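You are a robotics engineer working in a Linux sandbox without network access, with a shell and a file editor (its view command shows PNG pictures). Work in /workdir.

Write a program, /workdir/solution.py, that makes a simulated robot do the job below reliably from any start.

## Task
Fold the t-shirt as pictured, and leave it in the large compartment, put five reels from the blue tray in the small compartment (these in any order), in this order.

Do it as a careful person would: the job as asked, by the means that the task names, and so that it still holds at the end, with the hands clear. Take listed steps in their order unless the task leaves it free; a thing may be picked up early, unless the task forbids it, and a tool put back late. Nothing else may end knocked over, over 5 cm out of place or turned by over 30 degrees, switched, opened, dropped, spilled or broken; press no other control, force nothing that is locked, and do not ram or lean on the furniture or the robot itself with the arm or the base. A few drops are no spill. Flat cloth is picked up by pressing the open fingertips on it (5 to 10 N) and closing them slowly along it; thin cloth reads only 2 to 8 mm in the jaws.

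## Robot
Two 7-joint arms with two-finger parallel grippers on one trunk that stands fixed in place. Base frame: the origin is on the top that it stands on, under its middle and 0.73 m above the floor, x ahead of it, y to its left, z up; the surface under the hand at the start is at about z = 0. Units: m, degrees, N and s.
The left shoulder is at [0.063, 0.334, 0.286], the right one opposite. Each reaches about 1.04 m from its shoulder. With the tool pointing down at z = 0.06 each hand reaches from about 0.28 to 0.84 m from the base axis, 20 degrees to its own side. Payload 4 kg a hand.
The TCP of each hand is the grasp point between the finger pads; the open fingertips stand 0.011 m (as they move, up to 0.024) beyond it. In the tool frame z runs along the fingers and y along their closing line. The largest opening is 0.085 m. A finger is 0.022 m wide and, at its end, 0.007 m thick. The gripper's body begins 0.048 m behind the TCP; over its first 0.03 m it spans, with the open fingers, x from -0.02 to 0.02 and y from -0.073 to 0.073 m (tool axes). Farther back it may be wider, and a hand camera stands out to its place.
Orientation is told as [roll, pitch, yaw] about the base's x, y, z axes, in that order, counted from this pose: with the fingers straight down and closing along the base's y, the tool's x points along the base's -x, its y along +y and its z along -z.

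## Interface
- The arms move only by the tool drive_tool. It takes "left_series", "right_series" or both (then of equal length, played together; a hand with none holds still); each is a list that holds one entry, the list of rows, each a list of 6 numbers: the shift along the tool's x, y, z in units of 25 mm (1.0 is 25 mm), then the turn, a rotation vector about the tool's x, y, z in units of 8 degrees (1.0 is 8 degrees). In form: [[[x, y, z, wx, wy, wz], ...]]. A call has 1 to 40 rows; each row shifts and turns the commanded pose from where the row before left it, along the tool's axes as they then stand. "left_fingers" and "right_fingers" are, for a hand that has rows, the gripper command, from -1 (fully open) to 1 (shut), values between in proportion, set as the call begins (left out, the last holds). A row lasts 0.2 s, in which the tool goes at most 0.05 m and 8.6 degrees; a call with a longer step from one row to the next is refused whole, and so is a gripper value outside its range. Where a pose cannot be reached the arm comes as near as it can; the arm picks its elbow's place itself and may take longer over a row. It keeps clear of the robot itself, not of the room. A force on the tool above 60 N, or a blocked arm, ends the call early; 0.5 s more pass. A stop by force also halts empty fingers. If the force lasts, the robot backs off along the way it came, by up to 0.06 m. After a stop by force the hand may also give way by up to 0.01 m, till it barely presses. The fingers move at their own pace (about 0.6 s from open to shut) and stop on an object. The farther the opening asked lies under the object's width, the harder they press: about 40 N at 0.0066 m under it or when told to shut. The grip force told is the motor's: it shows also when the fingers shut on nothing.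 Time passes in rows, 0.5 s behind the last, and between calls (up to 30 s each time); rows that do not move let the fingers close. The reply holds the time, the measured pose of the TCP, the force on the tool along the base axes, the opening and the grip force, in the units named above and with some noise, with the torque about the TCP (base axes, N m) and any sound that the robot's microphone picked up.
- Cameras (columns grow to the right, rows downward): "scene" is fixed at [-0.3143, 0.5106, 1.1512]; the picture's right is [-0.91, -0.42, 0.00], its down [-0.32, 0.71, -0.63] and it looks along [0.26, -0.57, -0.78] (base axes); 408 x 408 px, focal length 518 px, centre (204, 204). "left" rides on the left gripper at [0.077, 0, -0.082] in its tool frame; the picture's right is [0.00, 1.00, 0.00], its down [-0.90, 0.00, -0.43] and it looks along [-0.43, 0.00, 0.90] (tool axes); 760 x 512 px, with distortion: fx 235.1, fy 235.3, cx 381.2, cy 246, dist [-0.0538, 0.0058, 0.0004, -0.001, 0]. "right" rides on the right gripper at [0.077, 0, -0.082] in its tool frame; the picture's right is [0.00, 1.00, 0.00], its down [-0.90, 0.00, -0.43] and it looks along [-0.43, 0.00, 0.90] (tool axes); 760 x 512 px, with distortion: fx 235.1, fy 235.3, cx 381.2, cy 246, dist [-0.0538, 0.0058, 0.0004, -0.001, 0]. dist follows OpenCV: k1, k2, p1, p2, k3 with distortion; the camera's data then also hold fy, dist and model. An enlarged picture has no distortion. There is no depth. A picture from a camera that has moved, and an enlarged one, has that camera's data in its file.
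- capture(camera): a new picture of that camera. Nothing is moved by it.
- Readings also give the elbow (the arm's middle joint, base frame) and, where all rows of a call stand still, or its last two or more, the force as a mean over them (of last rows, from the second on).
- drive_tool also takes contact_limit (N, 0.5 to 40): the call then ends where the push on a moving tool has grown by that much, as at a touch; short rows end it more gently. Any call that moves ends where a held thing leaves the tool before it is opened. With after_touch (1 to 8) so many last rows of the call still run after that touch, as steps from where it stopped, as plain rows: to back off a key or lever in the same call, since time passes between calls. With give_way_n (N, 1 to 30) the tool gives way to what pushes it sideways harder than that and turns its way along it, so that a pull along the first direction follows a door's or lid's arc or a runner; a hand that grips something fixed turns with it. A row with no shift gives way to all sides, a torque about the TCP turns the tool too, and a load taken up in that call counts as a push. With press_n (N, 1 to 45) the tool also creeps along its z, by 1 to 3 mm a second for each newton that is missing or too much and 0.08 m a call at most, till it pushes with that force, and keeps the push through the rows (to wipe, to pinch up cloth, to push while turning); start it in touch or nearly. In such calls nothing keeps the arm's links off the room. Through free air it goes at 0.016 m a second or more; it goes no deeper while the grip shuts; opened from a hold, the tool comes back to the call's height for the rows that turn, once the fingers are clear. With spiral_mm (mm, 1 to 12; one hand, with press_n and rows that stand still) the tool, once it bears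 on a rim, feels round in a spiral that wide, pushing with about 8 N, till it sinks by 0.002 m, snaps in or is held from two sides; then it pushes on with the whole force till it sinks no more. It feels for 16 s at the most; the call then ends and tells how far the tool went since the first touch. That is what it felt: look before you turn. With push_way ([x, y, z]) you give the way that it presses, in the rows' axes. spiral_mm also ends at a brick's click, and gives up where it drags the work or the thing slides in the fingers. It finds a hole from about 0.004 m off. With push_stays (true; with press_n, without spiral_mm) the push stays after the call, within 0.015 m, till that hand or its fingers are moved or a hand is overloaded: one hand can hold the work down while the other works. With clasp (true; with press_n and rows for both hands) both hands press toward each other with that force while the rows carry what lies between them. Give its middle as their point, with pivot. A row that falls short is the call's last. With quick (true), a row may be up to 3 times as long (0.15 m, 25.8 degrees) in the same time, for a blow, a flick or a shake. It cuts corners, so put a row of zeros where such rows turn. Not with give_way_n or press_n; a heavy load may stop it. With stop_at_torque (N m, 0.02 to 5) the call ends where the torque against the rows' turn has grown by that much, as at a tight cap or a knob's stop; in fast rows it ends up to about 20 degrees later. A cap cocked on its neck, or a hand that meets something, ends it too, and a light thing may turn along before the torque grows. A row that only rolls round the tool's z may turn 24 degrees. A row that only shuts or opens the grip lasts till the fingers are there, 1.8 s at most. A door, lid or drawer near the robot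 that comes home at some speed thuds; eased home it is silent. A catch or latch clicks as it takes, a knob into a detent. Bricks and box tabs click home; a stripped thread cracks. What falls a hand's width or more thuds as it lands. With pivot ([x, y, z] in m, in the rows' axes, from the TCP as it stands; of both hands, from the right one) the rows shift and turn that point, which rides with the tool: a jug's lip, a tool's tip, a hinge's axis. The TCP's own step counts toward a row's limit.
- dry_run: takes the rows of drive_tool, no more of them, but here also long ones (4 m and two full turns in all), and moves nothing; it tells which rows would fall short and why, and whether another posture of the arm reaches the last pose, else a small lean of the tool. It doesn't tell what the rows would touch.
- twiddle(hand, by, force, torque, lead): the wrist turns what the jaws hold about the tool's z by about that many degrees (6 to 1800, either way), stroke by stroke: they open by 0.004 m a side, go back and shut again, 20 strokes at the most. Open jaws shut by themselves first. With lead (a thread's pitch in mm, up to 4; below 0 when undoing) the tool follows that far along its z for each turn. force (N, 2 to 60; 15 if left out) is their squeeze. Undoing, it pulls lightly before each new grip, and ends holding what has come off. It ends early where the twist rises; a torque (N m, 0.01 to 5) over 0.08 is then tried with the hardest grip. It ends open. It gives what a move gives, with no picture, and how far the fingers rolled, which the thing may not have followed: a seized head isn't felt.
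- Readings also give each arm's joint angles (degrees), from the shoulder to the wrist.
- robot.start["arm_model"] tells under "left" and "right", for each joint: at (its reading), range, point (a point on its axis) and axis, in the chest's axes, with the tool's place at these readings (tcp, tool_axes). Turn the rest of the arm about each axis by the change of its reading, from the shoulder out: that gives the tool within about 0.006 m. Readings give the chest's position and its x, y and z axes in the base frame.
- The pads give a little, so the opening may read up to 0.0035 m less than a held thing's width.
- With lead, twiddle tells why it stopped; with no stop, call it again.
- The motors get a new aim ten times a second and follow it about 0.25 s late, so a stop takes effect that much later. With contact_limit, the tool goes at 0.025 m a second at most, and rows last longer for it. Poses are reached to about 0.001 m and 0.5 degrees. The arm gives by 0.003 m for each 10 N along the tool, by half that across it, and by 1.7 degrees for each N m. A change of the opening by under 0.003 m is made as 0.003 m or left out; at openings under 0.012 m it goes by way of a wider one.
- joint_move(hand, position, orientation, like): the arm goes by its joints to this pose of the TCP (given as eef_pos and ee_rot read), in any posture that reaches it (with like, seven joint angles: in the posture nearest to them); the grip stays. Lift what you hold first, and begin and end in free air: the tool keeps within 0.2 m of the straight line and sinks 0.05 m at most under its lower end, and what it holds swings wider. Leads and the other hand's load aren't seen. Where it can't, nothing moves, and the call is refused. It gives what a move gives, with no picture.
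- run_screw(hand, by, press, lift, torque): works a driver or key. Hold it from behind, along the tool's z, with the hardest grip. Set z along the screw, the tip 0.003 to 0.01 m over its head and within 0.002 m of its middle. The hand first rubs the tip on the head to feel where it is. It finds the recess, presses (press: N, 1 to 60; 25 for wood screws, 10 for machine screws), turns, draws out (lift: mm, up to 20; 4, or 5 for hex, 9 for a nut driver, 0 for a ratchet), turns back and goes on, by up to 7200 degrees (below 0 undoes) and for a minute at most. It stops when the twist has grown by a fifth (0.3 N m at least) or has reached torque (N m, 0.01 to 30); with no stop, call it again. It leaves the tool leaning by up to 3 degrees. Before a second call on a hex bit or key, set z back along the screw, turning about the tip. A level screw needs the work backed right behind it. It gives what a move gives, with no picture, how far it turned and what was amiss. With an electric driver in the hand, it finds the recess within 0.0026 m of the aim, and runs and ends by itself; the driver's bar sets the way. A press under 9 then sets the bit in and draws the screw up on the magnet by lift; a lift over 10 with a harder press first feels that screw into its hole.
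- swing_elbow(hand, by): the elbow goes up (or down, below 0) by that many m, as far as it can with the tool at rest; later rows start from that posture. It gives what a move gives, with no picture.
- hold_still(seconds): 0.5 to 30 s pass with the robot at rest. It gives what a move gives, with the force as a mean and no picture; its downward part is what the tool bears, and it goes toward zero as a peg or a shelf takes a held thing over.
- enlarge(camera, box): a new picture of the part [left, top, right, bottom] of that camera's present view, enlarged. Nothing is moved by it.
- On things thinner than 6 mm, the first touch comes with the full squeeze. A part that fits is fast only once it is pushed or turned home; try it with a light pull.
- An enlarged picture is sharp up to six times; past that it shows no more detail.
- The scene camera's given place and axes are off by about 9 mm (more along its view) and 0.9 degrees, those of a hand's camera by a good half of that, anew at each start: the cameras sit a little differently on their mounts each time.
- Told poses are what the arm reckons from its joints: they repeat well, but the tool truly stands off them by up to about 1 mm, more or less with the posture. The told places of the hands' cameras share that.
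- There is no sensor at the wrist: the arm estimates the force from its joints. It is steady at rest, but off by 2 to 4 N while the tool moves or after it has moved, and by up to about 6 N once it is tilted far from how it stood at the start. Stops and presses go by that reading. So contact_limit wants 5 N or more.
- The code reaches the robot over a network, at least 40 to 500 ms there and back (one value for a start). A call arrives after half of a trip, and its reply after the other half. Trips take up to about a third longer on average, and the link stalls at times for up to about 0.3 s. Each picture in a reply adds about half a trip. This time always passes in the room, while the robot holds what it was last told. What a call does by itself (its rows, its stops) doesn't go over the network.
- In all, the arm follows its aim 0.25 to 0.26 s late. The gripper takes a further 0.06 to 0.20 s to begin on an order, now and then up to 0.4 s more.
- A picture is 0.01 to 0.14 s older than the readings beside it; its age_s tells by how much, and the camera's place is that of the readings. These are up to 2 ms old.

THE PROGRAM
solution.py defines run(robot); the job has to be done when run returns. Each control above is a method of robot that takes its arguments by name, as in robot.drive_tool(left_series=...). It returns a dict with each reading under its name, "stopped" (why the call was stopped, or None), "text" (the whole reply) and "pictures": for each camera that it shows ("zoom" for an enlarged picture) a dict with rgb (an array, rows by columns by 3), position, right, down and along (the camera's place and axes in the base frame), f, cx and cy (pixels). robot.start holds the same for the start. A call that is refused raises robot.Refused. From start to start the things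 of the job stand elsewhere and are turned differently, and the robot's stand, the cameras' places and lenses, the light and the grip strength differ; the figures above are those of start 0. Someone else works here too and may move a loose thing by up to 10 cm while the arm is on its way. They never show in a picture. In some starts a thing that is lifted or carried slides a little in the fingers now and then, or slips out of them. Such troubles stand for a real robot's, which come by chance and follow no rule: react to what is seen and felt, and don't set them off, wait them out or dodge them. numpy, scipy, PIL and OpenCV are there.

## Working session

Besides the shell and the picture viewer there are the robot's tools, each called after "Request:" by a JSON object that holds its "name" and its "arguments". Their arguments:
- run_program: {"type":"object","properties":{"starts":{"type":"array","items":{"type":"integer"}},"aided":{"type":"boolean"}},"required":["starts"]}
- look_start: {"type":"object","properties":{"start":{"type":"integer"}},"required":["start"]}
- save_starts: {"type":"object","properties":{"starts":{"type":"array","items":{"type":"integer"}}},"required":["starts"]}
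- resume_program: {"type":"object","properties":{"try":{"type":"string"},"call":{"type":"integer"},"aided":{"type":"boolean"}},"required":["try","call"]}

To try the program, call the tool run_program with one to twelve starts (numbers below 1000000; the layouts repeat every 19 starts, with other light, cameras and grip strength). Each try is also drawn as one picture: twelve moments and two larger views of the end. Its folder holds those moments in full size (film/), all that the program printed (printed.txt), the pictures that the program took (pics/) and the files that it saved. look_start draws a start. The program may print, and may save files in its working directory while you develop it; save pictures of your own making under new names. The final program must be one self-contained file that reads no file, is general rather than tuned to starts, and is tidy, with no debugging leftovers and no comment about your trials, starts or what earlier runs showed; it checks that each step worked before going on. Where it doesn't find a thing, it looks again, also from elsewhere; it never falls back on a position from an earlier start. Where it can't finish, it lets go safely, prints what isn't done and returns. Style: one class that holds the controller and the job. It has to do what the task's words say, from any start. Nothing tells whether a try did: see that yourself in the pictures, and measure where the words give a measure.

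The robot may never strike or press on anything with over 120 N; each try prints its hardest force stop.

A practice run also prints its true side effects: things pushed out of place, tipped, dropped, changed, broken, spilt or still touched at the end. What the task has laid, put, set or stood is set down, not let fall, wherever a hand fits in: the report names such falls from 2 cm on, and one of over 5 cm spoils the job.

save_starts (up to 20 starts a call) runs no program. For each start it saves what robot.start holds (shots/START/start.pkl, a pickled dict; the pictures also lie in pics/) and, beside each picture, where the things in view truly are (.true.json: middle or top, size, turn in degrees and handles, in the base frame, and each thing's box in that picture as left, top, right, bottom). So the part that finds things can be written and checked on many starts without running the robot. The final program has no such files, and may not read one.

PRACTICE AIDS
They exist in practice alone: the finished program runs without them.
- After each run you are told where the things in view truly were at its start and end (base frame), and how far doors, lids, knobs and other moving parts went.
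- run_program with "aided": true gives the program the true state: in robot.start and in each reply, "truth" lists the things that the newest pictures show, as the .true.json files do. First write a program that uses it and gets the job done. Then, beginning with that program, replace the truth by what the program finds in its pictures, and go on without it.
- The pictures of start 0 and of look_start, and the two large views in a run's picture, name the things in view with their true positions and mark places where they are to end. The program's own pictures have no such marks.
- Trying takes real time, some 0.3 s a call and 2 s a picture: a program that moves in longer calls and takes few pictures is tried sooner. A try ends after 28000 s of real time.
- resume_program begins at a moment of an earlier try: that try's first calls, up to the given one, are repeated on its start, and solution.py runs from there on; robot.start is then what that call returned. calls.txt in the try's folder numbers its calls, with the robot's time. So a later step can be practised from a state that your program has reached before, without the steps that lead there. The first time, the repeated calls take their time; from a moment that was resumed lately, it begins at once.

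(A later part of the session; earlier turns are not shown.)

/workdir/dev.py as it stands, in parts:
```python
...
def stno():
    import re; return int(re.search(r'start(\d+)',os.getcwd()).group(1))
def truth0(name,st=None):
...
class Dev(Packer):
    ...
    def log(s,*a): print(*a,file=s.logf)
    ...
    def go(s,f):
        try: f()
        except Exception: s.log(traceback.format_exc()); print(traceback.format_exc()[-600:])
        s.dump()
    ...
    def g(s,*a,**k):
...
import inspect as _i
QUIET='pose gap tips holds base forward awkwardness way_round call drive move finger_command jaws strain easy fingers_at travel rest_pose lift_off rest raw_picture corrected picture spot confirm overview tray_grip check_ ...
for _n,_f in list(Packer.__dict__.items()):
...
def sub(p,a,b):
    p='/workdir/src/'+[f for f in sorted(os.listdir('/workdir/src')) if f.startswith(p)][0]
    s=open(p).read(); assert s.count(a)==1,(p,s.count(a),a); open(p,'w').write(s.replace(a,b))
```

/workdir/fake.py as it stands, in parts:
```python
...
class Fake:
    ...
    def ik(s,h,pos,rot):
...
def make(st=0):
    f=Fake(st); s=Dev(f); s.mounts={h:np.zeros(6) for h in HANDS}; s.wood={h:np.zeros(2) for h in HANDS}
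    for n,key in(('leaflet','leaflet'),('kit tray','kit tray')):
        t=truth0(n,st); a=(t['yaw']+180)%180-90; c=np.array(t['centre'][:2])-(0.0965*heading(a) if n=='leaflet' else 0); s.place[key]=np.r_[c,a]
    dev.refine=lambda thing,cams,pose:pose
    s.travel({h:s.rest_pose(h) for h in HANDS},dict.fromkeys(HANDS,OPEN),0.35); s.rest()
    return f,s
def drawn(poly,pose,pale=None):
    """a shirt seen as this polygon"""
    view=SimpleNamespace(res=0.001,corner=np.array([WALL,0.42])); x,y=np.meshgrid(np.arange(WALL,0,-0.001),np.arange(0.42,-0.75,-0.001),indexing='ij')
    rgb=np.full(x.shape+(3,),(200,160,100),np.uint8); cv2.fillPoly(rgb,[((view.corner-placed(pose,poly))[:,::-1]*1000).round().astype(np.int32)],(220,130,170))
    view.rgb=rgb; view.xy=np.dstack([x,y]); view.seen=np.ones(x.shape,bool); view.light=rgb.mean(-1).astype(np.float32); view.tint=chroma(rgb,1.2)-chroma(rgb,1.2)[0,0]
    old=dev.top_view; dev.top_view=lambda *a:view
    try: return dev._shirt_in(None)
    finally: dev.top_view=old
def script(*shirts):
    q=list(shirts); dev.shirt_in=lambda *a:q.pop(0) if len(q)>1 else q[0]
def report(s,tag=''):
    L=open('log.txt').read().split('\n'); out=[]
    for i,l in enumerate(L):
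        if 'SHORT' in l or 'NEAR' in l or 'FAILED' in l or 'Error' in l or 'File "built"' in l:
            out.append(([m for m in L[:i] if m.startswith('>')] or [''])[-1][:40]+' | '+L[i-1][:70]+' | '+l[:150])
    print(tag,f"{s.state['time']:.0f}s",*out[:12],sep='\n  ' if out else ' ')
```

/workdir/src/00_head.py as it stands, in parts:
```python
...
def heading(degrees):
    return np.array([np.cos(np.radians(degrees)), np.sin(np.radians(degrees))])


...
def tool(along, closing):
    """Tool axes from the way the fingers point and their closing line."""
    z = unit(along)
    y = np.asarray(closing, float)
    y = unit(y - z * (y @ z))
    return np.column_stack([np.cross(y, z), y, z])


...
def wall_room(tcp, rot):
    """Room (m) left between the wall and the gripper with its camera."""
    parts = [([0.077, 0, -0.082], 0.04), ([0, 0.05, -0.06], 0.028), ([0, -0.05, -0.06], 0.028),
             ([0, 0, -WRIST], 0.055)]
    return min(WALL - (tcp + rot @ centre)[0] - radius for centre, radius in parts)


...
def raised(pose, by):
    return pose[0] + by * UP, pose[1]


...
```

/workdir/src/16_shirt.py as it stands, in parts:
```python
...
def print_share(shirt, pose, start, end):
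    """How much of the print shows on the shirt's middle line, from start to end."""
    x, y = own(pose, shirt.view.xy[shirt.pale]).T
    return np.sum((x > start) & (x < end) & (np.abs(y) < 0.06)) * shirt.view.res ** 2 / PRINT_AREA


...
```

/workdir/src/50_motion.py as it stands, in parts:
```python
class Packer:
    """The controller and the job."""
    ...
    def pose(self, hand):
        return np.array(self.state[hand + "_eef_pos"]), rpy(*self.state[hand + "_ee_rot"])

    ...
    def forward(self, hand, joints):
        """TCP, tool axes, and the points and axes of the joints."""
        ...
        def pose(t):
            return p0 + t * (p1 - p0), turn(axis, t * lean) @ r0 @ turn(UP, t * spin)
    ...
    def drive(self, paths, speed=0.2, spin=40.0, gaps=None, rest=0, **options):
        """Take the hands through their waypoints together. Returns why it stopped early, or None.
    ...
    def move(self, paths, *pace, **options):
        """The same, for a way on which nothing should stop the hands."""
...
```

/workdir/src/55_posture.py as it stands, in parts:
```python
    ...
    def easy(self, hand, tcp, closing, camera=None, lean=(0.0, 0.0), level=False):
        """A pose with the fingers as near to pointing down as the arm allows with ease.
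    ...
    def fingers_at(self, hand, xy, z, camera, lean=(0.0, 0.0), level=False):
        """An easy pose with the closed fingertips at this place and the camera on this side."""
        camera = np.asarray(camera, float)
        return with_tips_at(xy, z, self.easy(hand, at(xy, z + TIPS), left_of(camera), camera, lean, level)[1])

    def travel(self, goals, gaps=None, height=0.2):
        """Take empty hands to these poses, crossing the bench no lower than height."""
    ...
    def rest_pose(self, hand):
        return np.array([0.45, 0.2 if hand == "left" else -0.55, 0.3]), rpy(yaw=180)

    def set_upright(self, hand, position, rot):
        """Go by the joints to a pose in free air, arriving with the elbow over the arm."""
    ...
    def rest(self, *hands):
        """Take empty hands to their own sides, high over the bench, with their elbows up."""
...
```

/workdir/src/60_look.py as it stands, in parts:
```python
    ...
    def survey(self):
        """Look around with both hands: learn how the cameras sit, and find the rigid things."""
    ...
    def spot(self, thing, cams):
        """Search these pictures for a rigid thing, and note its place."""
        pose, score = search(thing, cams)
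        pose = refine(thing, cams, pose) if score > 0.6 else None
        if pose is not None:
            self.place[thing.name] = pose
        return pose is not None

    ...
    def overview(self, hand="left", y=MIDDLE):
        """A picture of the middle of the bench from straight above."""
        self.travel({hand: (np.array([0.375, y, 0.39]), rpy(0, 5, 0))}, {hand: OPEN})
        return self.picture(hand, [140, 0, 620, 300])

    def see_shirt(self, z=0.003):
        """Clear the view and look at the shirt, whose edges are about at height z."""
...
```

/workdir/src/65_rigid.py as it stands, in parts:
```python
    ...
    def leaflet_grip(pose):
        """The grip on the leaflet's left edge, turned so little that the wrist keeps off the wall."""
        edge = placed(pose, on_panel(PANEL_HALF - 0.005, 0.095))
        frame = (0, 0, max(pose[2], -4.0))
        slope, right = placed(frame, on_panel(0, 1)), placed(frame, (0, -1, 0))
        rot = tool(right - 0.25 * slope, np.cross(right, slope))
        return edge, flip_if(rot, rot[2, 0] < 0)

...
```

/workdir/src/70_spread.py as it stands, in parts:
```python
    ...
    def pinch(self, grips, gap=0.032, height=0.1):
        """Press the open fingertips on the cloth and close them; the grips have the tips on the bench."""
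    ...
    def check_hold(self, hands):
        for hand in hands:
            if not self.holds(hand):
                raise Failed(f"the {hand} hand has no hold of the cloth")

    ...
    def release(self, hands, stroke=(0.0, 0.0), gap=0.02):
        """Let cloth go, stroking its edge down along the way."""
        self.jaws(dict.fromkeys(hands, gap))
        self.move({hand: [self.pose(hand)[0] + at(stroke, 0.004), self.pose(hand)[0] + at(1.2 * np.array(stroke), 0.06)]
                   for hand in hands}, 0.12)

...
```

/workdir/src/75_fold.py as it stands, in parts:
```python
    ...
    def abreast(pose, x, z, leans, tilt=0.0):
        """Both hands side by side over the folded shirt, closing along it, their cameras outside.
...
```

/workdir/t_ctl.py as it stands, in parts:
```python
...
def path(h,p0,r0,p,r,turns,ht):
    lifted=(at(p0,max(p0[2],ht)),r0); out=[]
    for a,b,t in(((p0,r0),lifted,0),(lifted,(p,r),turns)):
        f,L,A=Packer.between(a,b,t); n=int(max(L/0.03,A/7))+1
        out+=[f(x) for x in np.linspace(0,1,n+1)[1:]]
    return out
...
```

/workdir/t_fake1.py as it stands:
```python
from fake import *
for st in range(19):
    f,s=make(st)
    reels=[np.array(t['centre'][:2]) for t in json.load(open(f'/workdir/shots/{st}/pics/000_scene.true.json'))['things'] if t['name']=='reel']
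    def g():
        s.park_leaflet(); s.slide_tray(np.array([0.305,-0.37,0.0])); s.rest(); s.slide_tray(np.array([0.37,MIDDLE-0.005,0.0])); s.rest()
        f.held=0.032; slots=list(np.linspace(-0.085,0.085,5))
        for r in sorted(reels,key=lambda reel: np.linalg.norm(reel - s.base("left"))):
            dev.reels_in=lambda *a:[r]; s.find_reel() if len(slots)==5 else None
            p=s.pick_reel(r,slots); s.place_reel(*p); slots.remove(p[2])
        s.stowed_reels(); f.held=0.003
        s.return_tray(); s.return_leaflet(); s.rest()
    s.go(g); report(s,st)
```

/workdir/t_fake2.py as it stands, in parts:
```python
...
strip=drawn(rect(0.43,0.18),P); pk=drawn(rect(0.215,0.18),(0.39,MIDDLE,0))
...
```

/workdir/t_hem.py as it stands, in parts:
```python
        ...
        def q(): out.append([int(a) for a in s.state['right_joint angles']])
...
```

```bash
cd /workdir && python - <<'EOF'
from dev import sub
sub('55','''    def set_upright(self, hand, position, rot):
        """Go by the joints to a pose in free air, arriving with the elbow over the arm."""''','''    def set_upright(self, hand, position, rot, inward=0.0):
        """Go by the joints to a pose in free air, arriving with the elbow over the arm, or so many degrees inward."""''')
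sub('55','like = [-SIDE[hand] * swing, 20.0, 0.0, 85.0','like = [inward - SIDE[hand] * swing, 20.0, inward, 85.0')
sub('75','''        pose, leans = strip.pose, (20, 20)
        self.rest()
        self.pinch(self.abreast(pose, 0.007, 0.0, leans), 0.034)
''','''        pose, leans = strip.pose, (23, 24)
        grips = self.abreast(pose, 0.007, 0.0, leans)
        self.rest()
        self.set_upright("right", *raised(grips["right"], 0.11), 35)
        self.pinch(grips, 0.034)
''')
sub('75','self.abreast(end, x, z, leans, tilt) for x, z, tilt in\n                    ((-0.11, 0.163, 5)','self.abreast(end, x, z, (18, 16), tilt) for x, z, tilt in\n                    ((-0.11, 0.163, 5)')
sub('75','(-0.28 * (side < 0), 0)','(-0.28 if side < 0 else -0.15, 0)')
EOF
python t_fake2.py 2>&1 | cut -c1-220 | tail -22; python t_fake1.py 2>&1 | cut -c1-200 | head -60
```

```text
hem 25s
sleeves
  19s
  > lay_between @5 11s  | #6 17s/0 r [560,-390,40] [0,0,-90] F[0,0,0] g3.0 q[-21,47,-23,93,24,44 |    !! ['SHORT right q2=-13']
hem (0.26, -0.145, -3) 36s
hem (0.16, -0.15, 3) 36s
hem (0.15, -0.16, -4) 36s
hem (0.405, -0.025, -90) 42s
hem (0.3, -0.2, 30) 36s
hem (0.3, -0.1, -40)
  37s
  >>> pinch @5 13s {left:([0.404,0.003,0.0 | #9 24s/0 r [419,-295,489] [2,0,-135] F[0,0,0] g3.0 q[6,7,0,64,1,106,38 |    !! ['SHORT right q2=-12']
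swap 26s
sides 60s
[]
['its print is not on top']
fold hem
  127s
  >>> set_upright @50 84s right [0.450,-0. | #52 90s/1 l [375,-150,390] [0,5,0] F[0,0,0] g85.0 q[45,49,-52,23,36,11 |    !! ['SHORT left q6=117']
  > clear_middle @53 90s  | #55 97s/1 l [375,-150,390] [0,5,0] F[0,0,0] g85.0 q[45,49,-55,22,38,11 |    !! ['SHORT left q6=117']
[ 0.16215454 -0.149997   -0.00176615]
spread 10s
0
  196s
  >> slide_leaflet @124 161s right [0.448, | #132 174s/1 r [470,-219,127] [67,57,153] F[0,0,0] g50.0 q[34,72,-16,66 |    !! ['SHORT right q6=117']
  >> slide_leaflet @124 161s right [0.448, | #134 175s/2 r [470,-219,227] [67,57,153] F[0,0,0] g50.0 q[34,62,-17,68 |    !! ['SHORT right q6=123']
1
  184s
   | #1 4s/0 r [450,-550,300] [0,0,180] F[0,0,0] g85.0 q[-4,21,36,84,-12,78 |    !! ['SHORT right q3=83']
2
  180s
  >> slide_leaflet @12 19s right [0.448,-0 | #13 22s/0 r [470,-219,127] [67,57,153] F[0,0,0] g50.0 q[43,70,2,67,40, |    !! ['SHORT right q6=117']
3
  194s
  >> slide_leaflet @123 158s right [0.448, | #131 171s/2 r [470,-219,127] [67,57,153] F[0,0,0] g50.0 q[35,72,-15,66 |    !! ['SHORT right q6=117']
  >> slide_leaflet @123 158s right [0.448, | #133 173s/2 r [470,-219,227] [67,57,153] F[0,0,0] g50.0 q[34,61,-16,68 |    !! ['SHORT right q6=123']
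4 171s
5
  193s
  >> slide_leaflet @123 157s right [0.448, | #131 171s/1 r [470,-219,127] [67,57,153] F[0,0,0] g50.0 q[34,72,-16,66 |    !! ['SHORT right q6=117']
  >> slide_leaflet @123 157s right [0.448, | #133 172s/2 r [470,-219,227] [67,57,153] F[0,0,0] g50.0 q[34,62,-17,68 |    !! ['SHORT right q6=123']
6
  188s
  >> slide_leaflet @123 153s right [0.448, | #131 166s/2 r [470,-219,127] [67,57,153] F[0,0,0] g50.0 q[35,71,-15,66 |    !! ['SHORT right q6=117']
  >> slide_leaflet @123 153s right [0.448, | #133 168s/2 r [470,-219,227] [67,57,153] F[0,0,0] g50.0 q[35,61,-15,68 |    !! ['SHORT right q6=123']
7
  187s
  >> slide_leaflet @122 151s right [0.448, | #132 165s/2 r [470,-219,227] [67,57,153] F[0,0,0] g50.0 q[35,61,-14,68 |    !! ['SHORT right q6=122']
8
  188s
  >> slide_leaflet @1 4s left [0.448,-0.54 | #2 6s/0 l [309,149,127] [67,57,165] F[0,0,0] g50.0 q[-9,64,24,140,-72, |    !! ['SHORT left q4=144', 'SHORT left q7=177']
  >> slide_leaflet @1 4s left [0.448,-0.54 | #4 8s/0 l [355,81,93] [67,57,165] F[0,0,0] g50.0 q[1,67,15,134,-89,92, |    !! ['SHORT left q7=176']
  >> slide_leaflet @1 4s left [0.448,-0.54 | #5 9s/0 l [359,32,82] [67,57,165] F[0,0,0] g50.0 q[7,69,10,133,-98,91, |    !! ['SHORT left q7=171']
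  >> slide_leaflet @1 4s left [0.448,-0.54 | #6 10s/0 l [359,32,82] [67,57,165] F[0,0,0] g3.0 q[7,69,10,133,-98,91, |    !! ['SHORT left q7=170']
  >> slide_leaflet @133 171s left [0.356,- | #139 182s/2 l [359,32,82] [67,57,165] F[0,0,0] g3.0 q[-38,86,-46,132,- |    !! ['SHORT left q7=183']
  >> slide_leaflet @133 171s left [0.356,- | #140 183s/2 l [359,32,82] [67,57,165] F[0,0,0] g50.0 q[-38,86,-46,132, |    !! ['SHORT left q7=183']
  >> slide_leaflet @133 171s left [0.356,- | #141 185s/2 l [309,149,127] [67,57,165] F[0,0,0] g50.0 q[-57,72,-37,13 |    !! ['SHORT left q7=170']
9
  184s
  >> slide_leaflet @122 151s right [0.448, | #132 165s/2 r [470,-219,227] [67,57,153] F[0,0,0] g50.0 q[41,60,-2,69, |    !! ['SHORT right q6=117']
10
  191s
   | #1 4s/0 r [450,-550,300] [0,0,-180] F[0,0,0] g85.0 q[116,-24,131,84,18 |    !! ['SHORT right q3=132', 'SHORT right q2=-37']
  >> slide_leaflet @123 155s right [0.448, | #131 168s/2 r [470,-219,127] [67,57,153] F[0,0,0] g50.0 q[35,72,-15,66 |    !! ['SHORT right q6=117']
  >> slide_leaflet @123 155s right [0.448, | #133 169s/2 r [470,-219,227] [67,57,153] F[0,0,0] g50.0 q[34,61,-16,68 |    !! ['SHORT right q6=123']
11
  194s
  >> slide_leaflet @123 157s right [0.448, | #133 172s/2 r [470,-219,227] [67,57,153] F[0,0,0] g50.0 q[35,61,-14,68 |    !! ['SHORT right q6=122']
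12
  188s
   | #1 4s/0 r [450,-550,300] [0,0,180] F[0,0,0] g85.0 q[-6,21,34,84,-11,77 |    !! ['SHORT right q3=76']
  >> slide_leaflet @123 155s right [0.448, | #133 169s/2 r [470,-219,227] [67,57,153] F[0,0,0] g50.0 q[41,60,-1,69, |    !! ['SHORT right q6=117']
13
  186s
   | #1 4s/0 r [450,-550,300] [0,0,-180] F[0,0,0] g85.0 q[-4,21,36,84,-12,7 |    !! ['SHORT right q3=86']
14
  187s
  >> slide_leaflet @12 20s right [0.448,-0 | #13 22s/0 r [470,-219,127] [67,57,153] F[0,0,0] g50.0 q[41,70,-2,67,43 |    !! ['SHORT right q6=119']
  >> slide_leaflet @122 154s right [0.448, | #132 169s/2 r [470,-219,227] [67,57,153] F[0,0,0] g50.0 q[41,60,-2,69, |    !! ['SHORT right q6=117']
15
  188s
  >> slide_leaflet @122 152s right [0.448, | #130 166s/3 r [470,-219,127] [67,57,153] F[0,0,0] g50.0 q[34,72,-16,66 |    !! ['SHORT right q6=117']
```

```bash
cd /workdir && python - <<'EOF'
from dev import sub
sub('65','frame = (0, 0, max(pose[2], -4.0))','frame = (0, 0, np.clip(pose[2], -4.0, 4.0))')
sub('65','rot = tool(right - 0.25 * slope,','rot = tool(right - 0.36 * slope,')
sub('65','goal = np.r_[goal[:2], max(goal[2], -4.0)]','goal = np.r_[goal[:2], np.clip(goal[2], -4.0, 4.0)]')
sub('65','''        self.drive({hand: [raised(self.pose(hand), 0.1)]})
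''','''        position, rot = self.pose(hand)
        self.drive({hand: [self.easy(hand, position + 0.09 * UP, rot[:, 1], rot[:, 0], 0.7 * rot[:2, 2])]}, 0.2, 60)
''')
sub('65','"""The grip on the leaflet\'s left edge, turned so little that the wrist keeps off the wall."""','"""The grip on the leaflet\'s left edge, turned so little that the wrist keeps off the wall and the arm."""')
EOF
python t_fake1.py 2>&1 | cut -c1-200 | head -70; python - <<'EOF'
from dev import *
for p in ((0.448,-0.54,0),(0.43,-0.3,-4),(0.448,-0.97,0)):
    e,r=Packer.leaflet_grip(np.array(p)); print(p,e,wall_room(e,r), wall_room(e-0.12*r[:,2]+[-0.04,0,0.02],r))
for st in range(19):
    t=truth0('leaflet',st); a=(t['yaw']+180)%180-90; c=np.array(t['centre'][:2])-0.0965*heading(a); e,r=Packer.leaflet_grip(np.r_[c,a]); print(st,c.round(3),round(a),round(wall_room(e,r),3),round(wall_room(e-0.05*r[:,2],r),3),end=' | ')
EOF
```

```text
0 190s
1
  187s
   | #1 4s/0 r [450,-550,300] [0,0,180] F[0,0,0] g85.0 q[-4,21,36,84,-12,78 |    !! ['SHORT right q3=83']
2
  182s
  >> slide_leaflet @13 22s right [0.448,-0 | #14 25s/0 r [476,-222,137] [60,55,144] F[0,0,0] g50.0 q[41,67,3,66,38, |    !! ['SHORT right q6=118']
3 194s
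4
  171s
  >> slide_leaflet @13 23s right [0.448,-0 | #14 25s/0 r [476,-222,137] [60,55,144] F[0,0,0] g50.0 q[43,67,7,66,35, |    !! ['SHORT right q6=117']
5 193s
6 188s
7 190s
8
  188s
  >> slide_leaflet @13 24s right [0.448,-0 | #14 26s/0 r [476,-222,137] [60,55,144] F[0,0,0] g50.0 q[43,67,6,66,36, |    !! ['SHORT right q6=117']
9 190s
10
  188s
   | #1 4s/0 r [450,-550,300] [0,0,-180] F[0,0,0] g85.0 q[116,-24,131,84,18 |    !! ['SHORT right q3=132', 'SHORT right q2=-37']
11 194s
12
  190s
   | #1 4s/0 r [450,-550,300] [0,0,180] F[0,0,0] g85.0 q[-6,21,34,84,-11,77 |    !! ['SHORT right q3=76']
13
  189s
   | #1 4s/0 r [450,-550,300] [0,0,-180] F[0,0,0] g85.0 q[-4,21,36,84,-12,7 |    !! ['SHORT right q3=86']
14
  190s
  >> slide_leaflet @13 23s right [0.448,-0 | #14 25s/0 r [476,-222,137] [60,55,144] F[0,0,0] g50.0 q[39,67,-1,66,40 |    !! ['SHORT right q6=120']
15 185s
16 196s
17 185s
18
  187s
   | #1 4s/0 r [450,-550,300] [0,0,180] F[0,0,0] g85.0 q[116,-24,132,84,18, |    !! ['SHORT right q2=-36', 'SHORT right q3=133']
(0.448, -0.54, 0) [ 0.4955     -0.335       0.08227241] 0.04699848241772513 0.06667531432136059
(0.43, -0.3, -4) [ 0.49168437 -0.0988128   0.08227241] 0.030595777677869522 0.042446157232485064
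(0.448, -0.97, 0) [ 0.4955     -0.765       0.08227241] 0.04699848241772513 0.06667531432136059
0 [ 0.413 -0.291] 4 0.117 0.112 | 1 [ 0.371 -0.177] 0 0.124 0.116 | 2 [ 0.43  -0.265] 2 0.083 0.076 | 3 [ 0.429 -0.193] 2 0.084 0.077 | 4 [ 0.422 -0.221] -8 0.024 0.013 | 5 [ 0.393 -0.306] 5 0.141 0.135 | 6 [ 0.423 -0.313] -9 0.021 0.009 | 7 [ 0.391 -0.193] 2 0.122 0.115 | 8 [ 0.356 -0.178] 12 0.204 0.198 | 9 [ 0.425 -0.184] -7 0.025 0.013 | 10 [ 0.41  -0.212] 5 0.124 0.118 | 11 [ 0.392 -0.165] 7 0.149 0.143 | 12 [ 0.406 -0.231] 5 0.128 0.122 | 13 [ 0.411 -0.179] -8 0.035 0.024 | 14 [ 0.373 -0.246] 2 0.14 0.133 | 15 [ 0.413 -0.286] 5 0.121 0.115 | 16 [ 0.412 -0.3  ] -12 0.022 0.01 | 17 [ 0.36  -0.146] 0 0.135 0.127 | 18 [ 0.403 -0.124] -15 0.021 0.009 | 
```

```bash
cd /workdir && python - <<'EOF'
from dev import sub
sub('65','frame = (0, 0, np.clip(pose[2], -4.0, 4.0))','frame = (0, 0, np.clip(pose[2], -2.0, 4.0))')
sub('65','np.clip(goal[2], -4.0, 4.0)]','np.clip(goal[2], -2.0, 4.0)]')
sub('55','''    def rest(self, *hands):
        """Take empty hands to their own sides, high over the bench, with their elbows up."""
        goals = {hand: self.rest_pose(hand) for hand in hands or HANDS}
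        away = {hand: goal for hand, goal in goals.items() if np.linalg.norm(self.pose(hand)[0] - goal[0]) > 0.01}
        if away:
            try:
                self.travel(away, height=0.15)
''','''    def rest(self, *hands):
        """Take empty hands to their own sides, high over the bench."""
        self.take_stand({hand: self.rest_pose(hand) for hand in hands or HANDS}, 0.15)

    def take_stand(self, goals, height):
        """Take empty hands to poses in free air, and bring up an elbow that has swung aside."""
        away = {hand: goal for hand, goal in goals.items() if np.linalg.norm(self.pose(hand)[0] - goal[0]) > 0.01}
        if away:
            try:
                self.travel(away, height=height)
''')
sub('60','''        self.travel({hand: (np.array([0.33, -0.175 + s * 0.345, 0.33]), DOWN) for hand, s in SIDE.items()},
                    dict.fromkeys(HANDS, OPEN), 0.35)
''','''        self.take_stand({hand: (np.array([0.33, -0.175 + s * 0.345, 0.33]), DOWN) for hand, s in SIDE.items()}, 0.35)
''')
sub('60','''            self.move(paths, 0.3, 70)
''','''            self.drive(paths, 0.3, 70, dict.fromkeys(HANDS, OPEN))
''')
sub('75','''        point = tip + 0.008 * inward - 0.006 * ahead
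        self.pinch({far: self.fingers_at(far, point, 0.0, ahead, level=True)}, 0.028)
        self.move({far: self.arc(far, spot(own(pose, point)[0], crease - 0.136), 0.018 + 0.005 * (side > 0), 0.7)}, 0.12)
        self.check_hold(HANDS)
        self.release(HANDS, 0.018 * inward)
''','''        if side * own(pose, tip)[1] < crease + 0.012:
            return self.release([near], 0.018 * inward)
        point = tip + 0.008 * inward - 0.006 * ahead
        self.pinch({far: self.fingers_at(far, point, 0.0, ahead, level=True)}, 0.028)
        self.move({far: self.arc(far, spot(own(pose, point)[0], crease - 0.136), 0.018 + 0.005 * (side > 0), 0.7)}, 0.12)
        self.check_hold(HANDS)
        self.release(HANDS, 0.018 * inward)
''')
EOF
sed -i "s/rest_pose lift_off rest /rest_pose lift_off rest take_stand /" dev.py
cat > exp17.py <<'EOF'
import sys; sys.path.insert(0,'/workdir')
import dev
from dev import *
dev.PATIENCE=520
V=[((0.33,0.44),(0.55,0.22),(0.42,0.36),(0.42,0.465)),
   ((0.26,0.44),(0.45,0.24),(0.57,0.12),(0.45,0.3),(0.42,0.465)),
   ((0.26,0.44),(0.47,0.22),(0.58,0.3))]
class Exp(Dev):
    k=0
    def lay_by_hem(s,shirt,pose):
        v=(stno()+s.k)%3; s.rock=V[v]
        if print_share(shirt,pose,0.2,0.35)<=0.7: s.k+=1; s.log(f'   VARIANT {v}')
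        Dev.lay_by_hem(s,shirt,pose)
    def flatness(s,shirt,pose):
        f=Packer.flatness(shirt,pose); s.log(f'   FLATNESS {f}')
        return 0 if s.k<3 else 2*(f>0)
    def clear_middle(s): raise SystemError('stop')
def run(robot):
    s=Exp(robot); s.go(s.work)
EOF
cat > t_fake3.py <<'EOF'
from fake import *
import exp17
def case(tag,g,*shirts):
    f,s=make(0); s.home=dict(s.place); script(*shirts); s.go(lambda:g(s)); report(s,tag)
for v in exp17.V:
  for p in((0.26,-0.145,-3),(0.16,-0.15,3)):
    f1=drawn(WHOLE,p); Packer.rock=v; case(f'hem {p}',lambda s:(s.overview(),s.lay_by_hem(f1,np.array(p)),s.see_shirt()),f1)
for st in range(19):
    f=Fake(st); s=Dev(f); dev.mount_offsets=lambda p:1/0
    try: s.survey()
    except ZeroDivisionError: pass
    s.rest(); report(s,st)
EOF
python t_fake3.py 2>&1 | cut -c1-200 | head -60; python t_fake1.py 2>&1 | grep -v "#1 4s" | cut -c1-200 | head -40
```

```text
hem (0.26, -0.145, -3) 36s
hem (0.16, -0.15, 3) 36s
hem (0.26, -0.145, -3) 38s
hem (0.16, -0.15, 3)
  38s
  >>> pinch @5 13s {left:([0.168,-0.003,0. | #9 25s/0 r [419,-296,489] [2,0,-135] F[0,0,0] g3.0 q[-23,10,-39,63,8,1 |    !! ['SHORT right q2=-12']
hem (0.26, -0.145, -3) 36s
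hem (0.16, -0.15, 3)
  36s
  >>> pinch @5 13s {left:([0.168,-0.003,0. | #9 23s/0 r [569,-297,321] [19,20,-135] F[0,0,0] g3.0 q[-21,11,-32,99,1 |    !! ['SHORT right q2=-12']
0 18s
1
  18s
  > survey @0 0s  | #1 2s/0 r [330,-520,330] [0,0,0] F[0,0,0] g85.1 q[41,12,92,100,-12,79, |    !! ['SHORT right q3=92']
2 15s
3 18s
4
  15s
  > survey @0 0s  | #16 13s/0 r [300,-500,330] [0,17,180] F[0,0,0] g85.0 q[-26,-12,17,115, |    !! ['SHORT right q2=-12']
5 18s
6 18s
7 18s
8 15s
9
  18s
  > survey @0 0s  | #1 2s/0 r [330,-520,330] [0,0,0] F[0,0,0] g85.1 q[38,6,82,100,-6,78,-1 |    !! ['SHORT right q3=82']
10
  18s
  > survey @0 0s  | #1 2s/0 r [330,-520,330] [0,0,0] F[0,0,0] g85.1 q[87,-49,62,100,44,103 |    !! ['SHORT right q3=76', 'SHORT right q2=-50']
11 18s
12
  18s
  > survey @0 0s  | #1 2s/0 r [330,-520,330] [0,0,0] F[0,0,0] g85.3 q[41,11,91,100,-12,79, |    !! ['SHORT right q3=92']
13
  18s
  > survey @0 0s  | #1 2s/0 r [330,-520,330] [0,0,0] F[0,0,0] g85.1 q[41,12,92,100,-12,80, |    !! ['SHORT right q3=93']
14 15s
15 18s
16 18s
17 18s
18
  18s
  > survey @0 0s  | #1 2s/0 r [330,-520,330] [0,0,0] F[0,0,0] g85.2 q[86,-48,63,100,43,101 |    !! ['SHORT right q2=-48']
0 190s
1
  187s
2
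  182s
  >> slide_leaflet @13 22s right [0.448,-0 | #14 25s/0 r [476,-222,137] [60,55,144] F[0,0,0] g50.0 q[41,67,3,66,38, |    !! ['SHORT right q6=118']
3 194s
4
  170s
  >> slide_leaflet @13 23s right [0.448,-0 | #14 25s/0 r [476,-222,137] [60,55,144] F[0,0,0] g50.0 q[43,67,7,66,35, |    !! ['SHORT right q6=117']
5 193s
6 188s
7 190s
8
  188s
  >> slide_leaflet @13 24s right [0.448,-0 | #14 26s/0 r [476,-222,137] [60,55,144] F[0,0,0] g50.0 q[43,67,6,66,36, |    !! ['SHORT right q6=117']
9 190s
10
  188s
11 194s
12
  190s
13
  189s
14
  190s
  >> slide_leaflet @13 23s right [0.448,-0 | #14 25s/0 r [476,-222,137] [60,55,144] F[0,0,0] g50.0 q[39,67,-1,66,40 |    !! ['SHORT right q6=120']
15 185s
16 195s
17 185s
18
  187s
```

```bash
cd /workdir && cat > t_jm.py <<'EOF'
from fake import *
from t_hem_lib import swing_to
for hand in HANDS:
  for sgn in(1,-1):
    f,s=make(0); q0=np.array(f.z[hand+'_joint angles']); q=q0.copy(); prev=None
    for k in range(1,260):
        tcp,axes,points,hinges=f.P.forward(hand,q); J=np.vstack([np.cross(hinges,tcp-points).T,0.3*hinges.T]); n=np.linalg.svd(J)[2][-1]
        n=n*np.sign(n@prev if prev is not None else sgn*n[2]); prev=n
        f.z[hand+'_joint angles']=(q+n*2).tolist(); f.ik(hand,*f.pose[hand]); q=np.array(f.z[hand+'_joint angles'])
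        if k%25==0 and k<130:
            P=[s.forward(hand,q+(q0-q)*t) for t in np.linspace(0,1,30)]
            print(hand,q.round().astype(int),'wander',round(max(np.linalg.norm(p[0]-P[0][0]) for p in P),3),'room',round(min(wall_room(p[0],p[1]) for p in P),3),'minz',round(min(p[0][2] for p in P),3))
f,s=make(0); q=np.array(f.z['right_joint angles']); g=s.abreast(np.array([0.15,-0.15,0]),0.007,0,(23,24)); s.set_upright('right',*raised(g['right'],0.11),35); q0=np.array(f.z['right_joint angles'])
for t in np.linspace(0,1,8): p=s.forward('right',q+(q0-q)*t); print(p[0].round(3),p[2][3].round(2))
EOF
sed -n '3,9p' t_hem.py > t_hem_lib.py; sed -i '1i import numpy as np' t_hem_lib.py; python t_jm.py
```

```text
Traceback (most recent call last):
  File "/workdir/t_jm.py", line 2, in <module>
    from t_hem_lib import swing_to
  File "/workdir/t_hem_lib.py", line 8
    for P in (np.array([0.15,-0.15,0.0]),np.array([0.15,-0.165,3.0])):
                                                                      ^
IndentationError: expected an indented block after 'for' statement on line 8
```

```bash
cd /workdir && sed -i '/t_hem_lib/d' t_jm.py; rm t_hem_lib.py; python t_jm.py
```

```text
left [ 47  16  38  92 -10  76  -7] wander 0.005 room 0.083 minz 0.295
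left [ 68  26  75  92 -26  81   9] wander 0.028 room 0.081 minz 0.274
left [ 70  47 104  92 -46  98  31] wander 0.075 room 0.081 minz 0.238
left [ 59  68 129  92 -62 125  50] wander 0.118 room 0.052 minz 0.224
left [ 41  84 155  91 -73 154  66] wander 0.153 room 0.05 minz 0.235
left [ -9  19 -38  90  12  76 -30] wander 0.006 room 0.083 minz 0.295
left [-27  31 -73  89  30  82 -48] wander 0.032 room 0.083 minz 0.271
left [ -27   52 -102   89   52  100  -70] wander 0.077 room 0.083 minz 0.24
left [ -15   72 -128   89   68  126  -87] wander 0.119 room 0.083 minz 0.231
left [   3   85 -155   90   79  155 -103] wander 0.154 room 0.083 minz 0.244
right [ -4  22  38  85 -13  78  43] wander 0.007 room 0.083 minz 0.294
right [ 14  33  74  85 -31  86  60] wander 0.034 room 0.083 minz 0.269
right [ 16  53 105  85 -53 104  79] wander 0.082 room 0.083 minz 0.235
right [  5  72 131  85 -71 131  94] wander 0.125 room 0.083 minz 0.222
right [-12  85 159  84 -91 159  98] wander 0.148 room 0.083 minz 0.234
right [-55  24 -38  83  15  78  16] wander 0.007 room 0.083 minz 0.293
right [-70  37 -73  82  35  86  -2] wander 0.037 room 0.081 minz 0.268
right [ -70   57 -103   82   58  105  -21] wander 0.083 room 0.074 minz 0.238
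right [ -58   75 -131   82   77  131  -35] wander 0.124 room 0.041 minz 0.231
right [ -41   86 -159   83   98  159  -39] wander 0.147 room 0.034 minz 0.244
[ 0.45 -0.55  0.3 ] [ 0.18 -0.4   0.68]
[ 0.46  -0.447  0.263] [ 0.2  -0.36  0.68]
[ 0.44  -0.353  0.23 ] [ 0.2  -0.32  0.68]
[ 0.397 -0.278  0.201] [ 0.19 -0.27  0.68]
[ 0.338 -0.224  0.178] [ 0.16 -0.24  0.68]
[ 0.274 -0.196  0.158] [ 0.13 -0.21  0.68]
[ 0.211 -0.191  0.143] [ 0.08 -0.19  0.68]
[ 0.157 -0.207  0.132] [ 0.04 -0.19  0.68]
```

```bash
cd /workdir && cp exp17.py solution.py && cp -r src old/src_025
```

```text
(no output)
```

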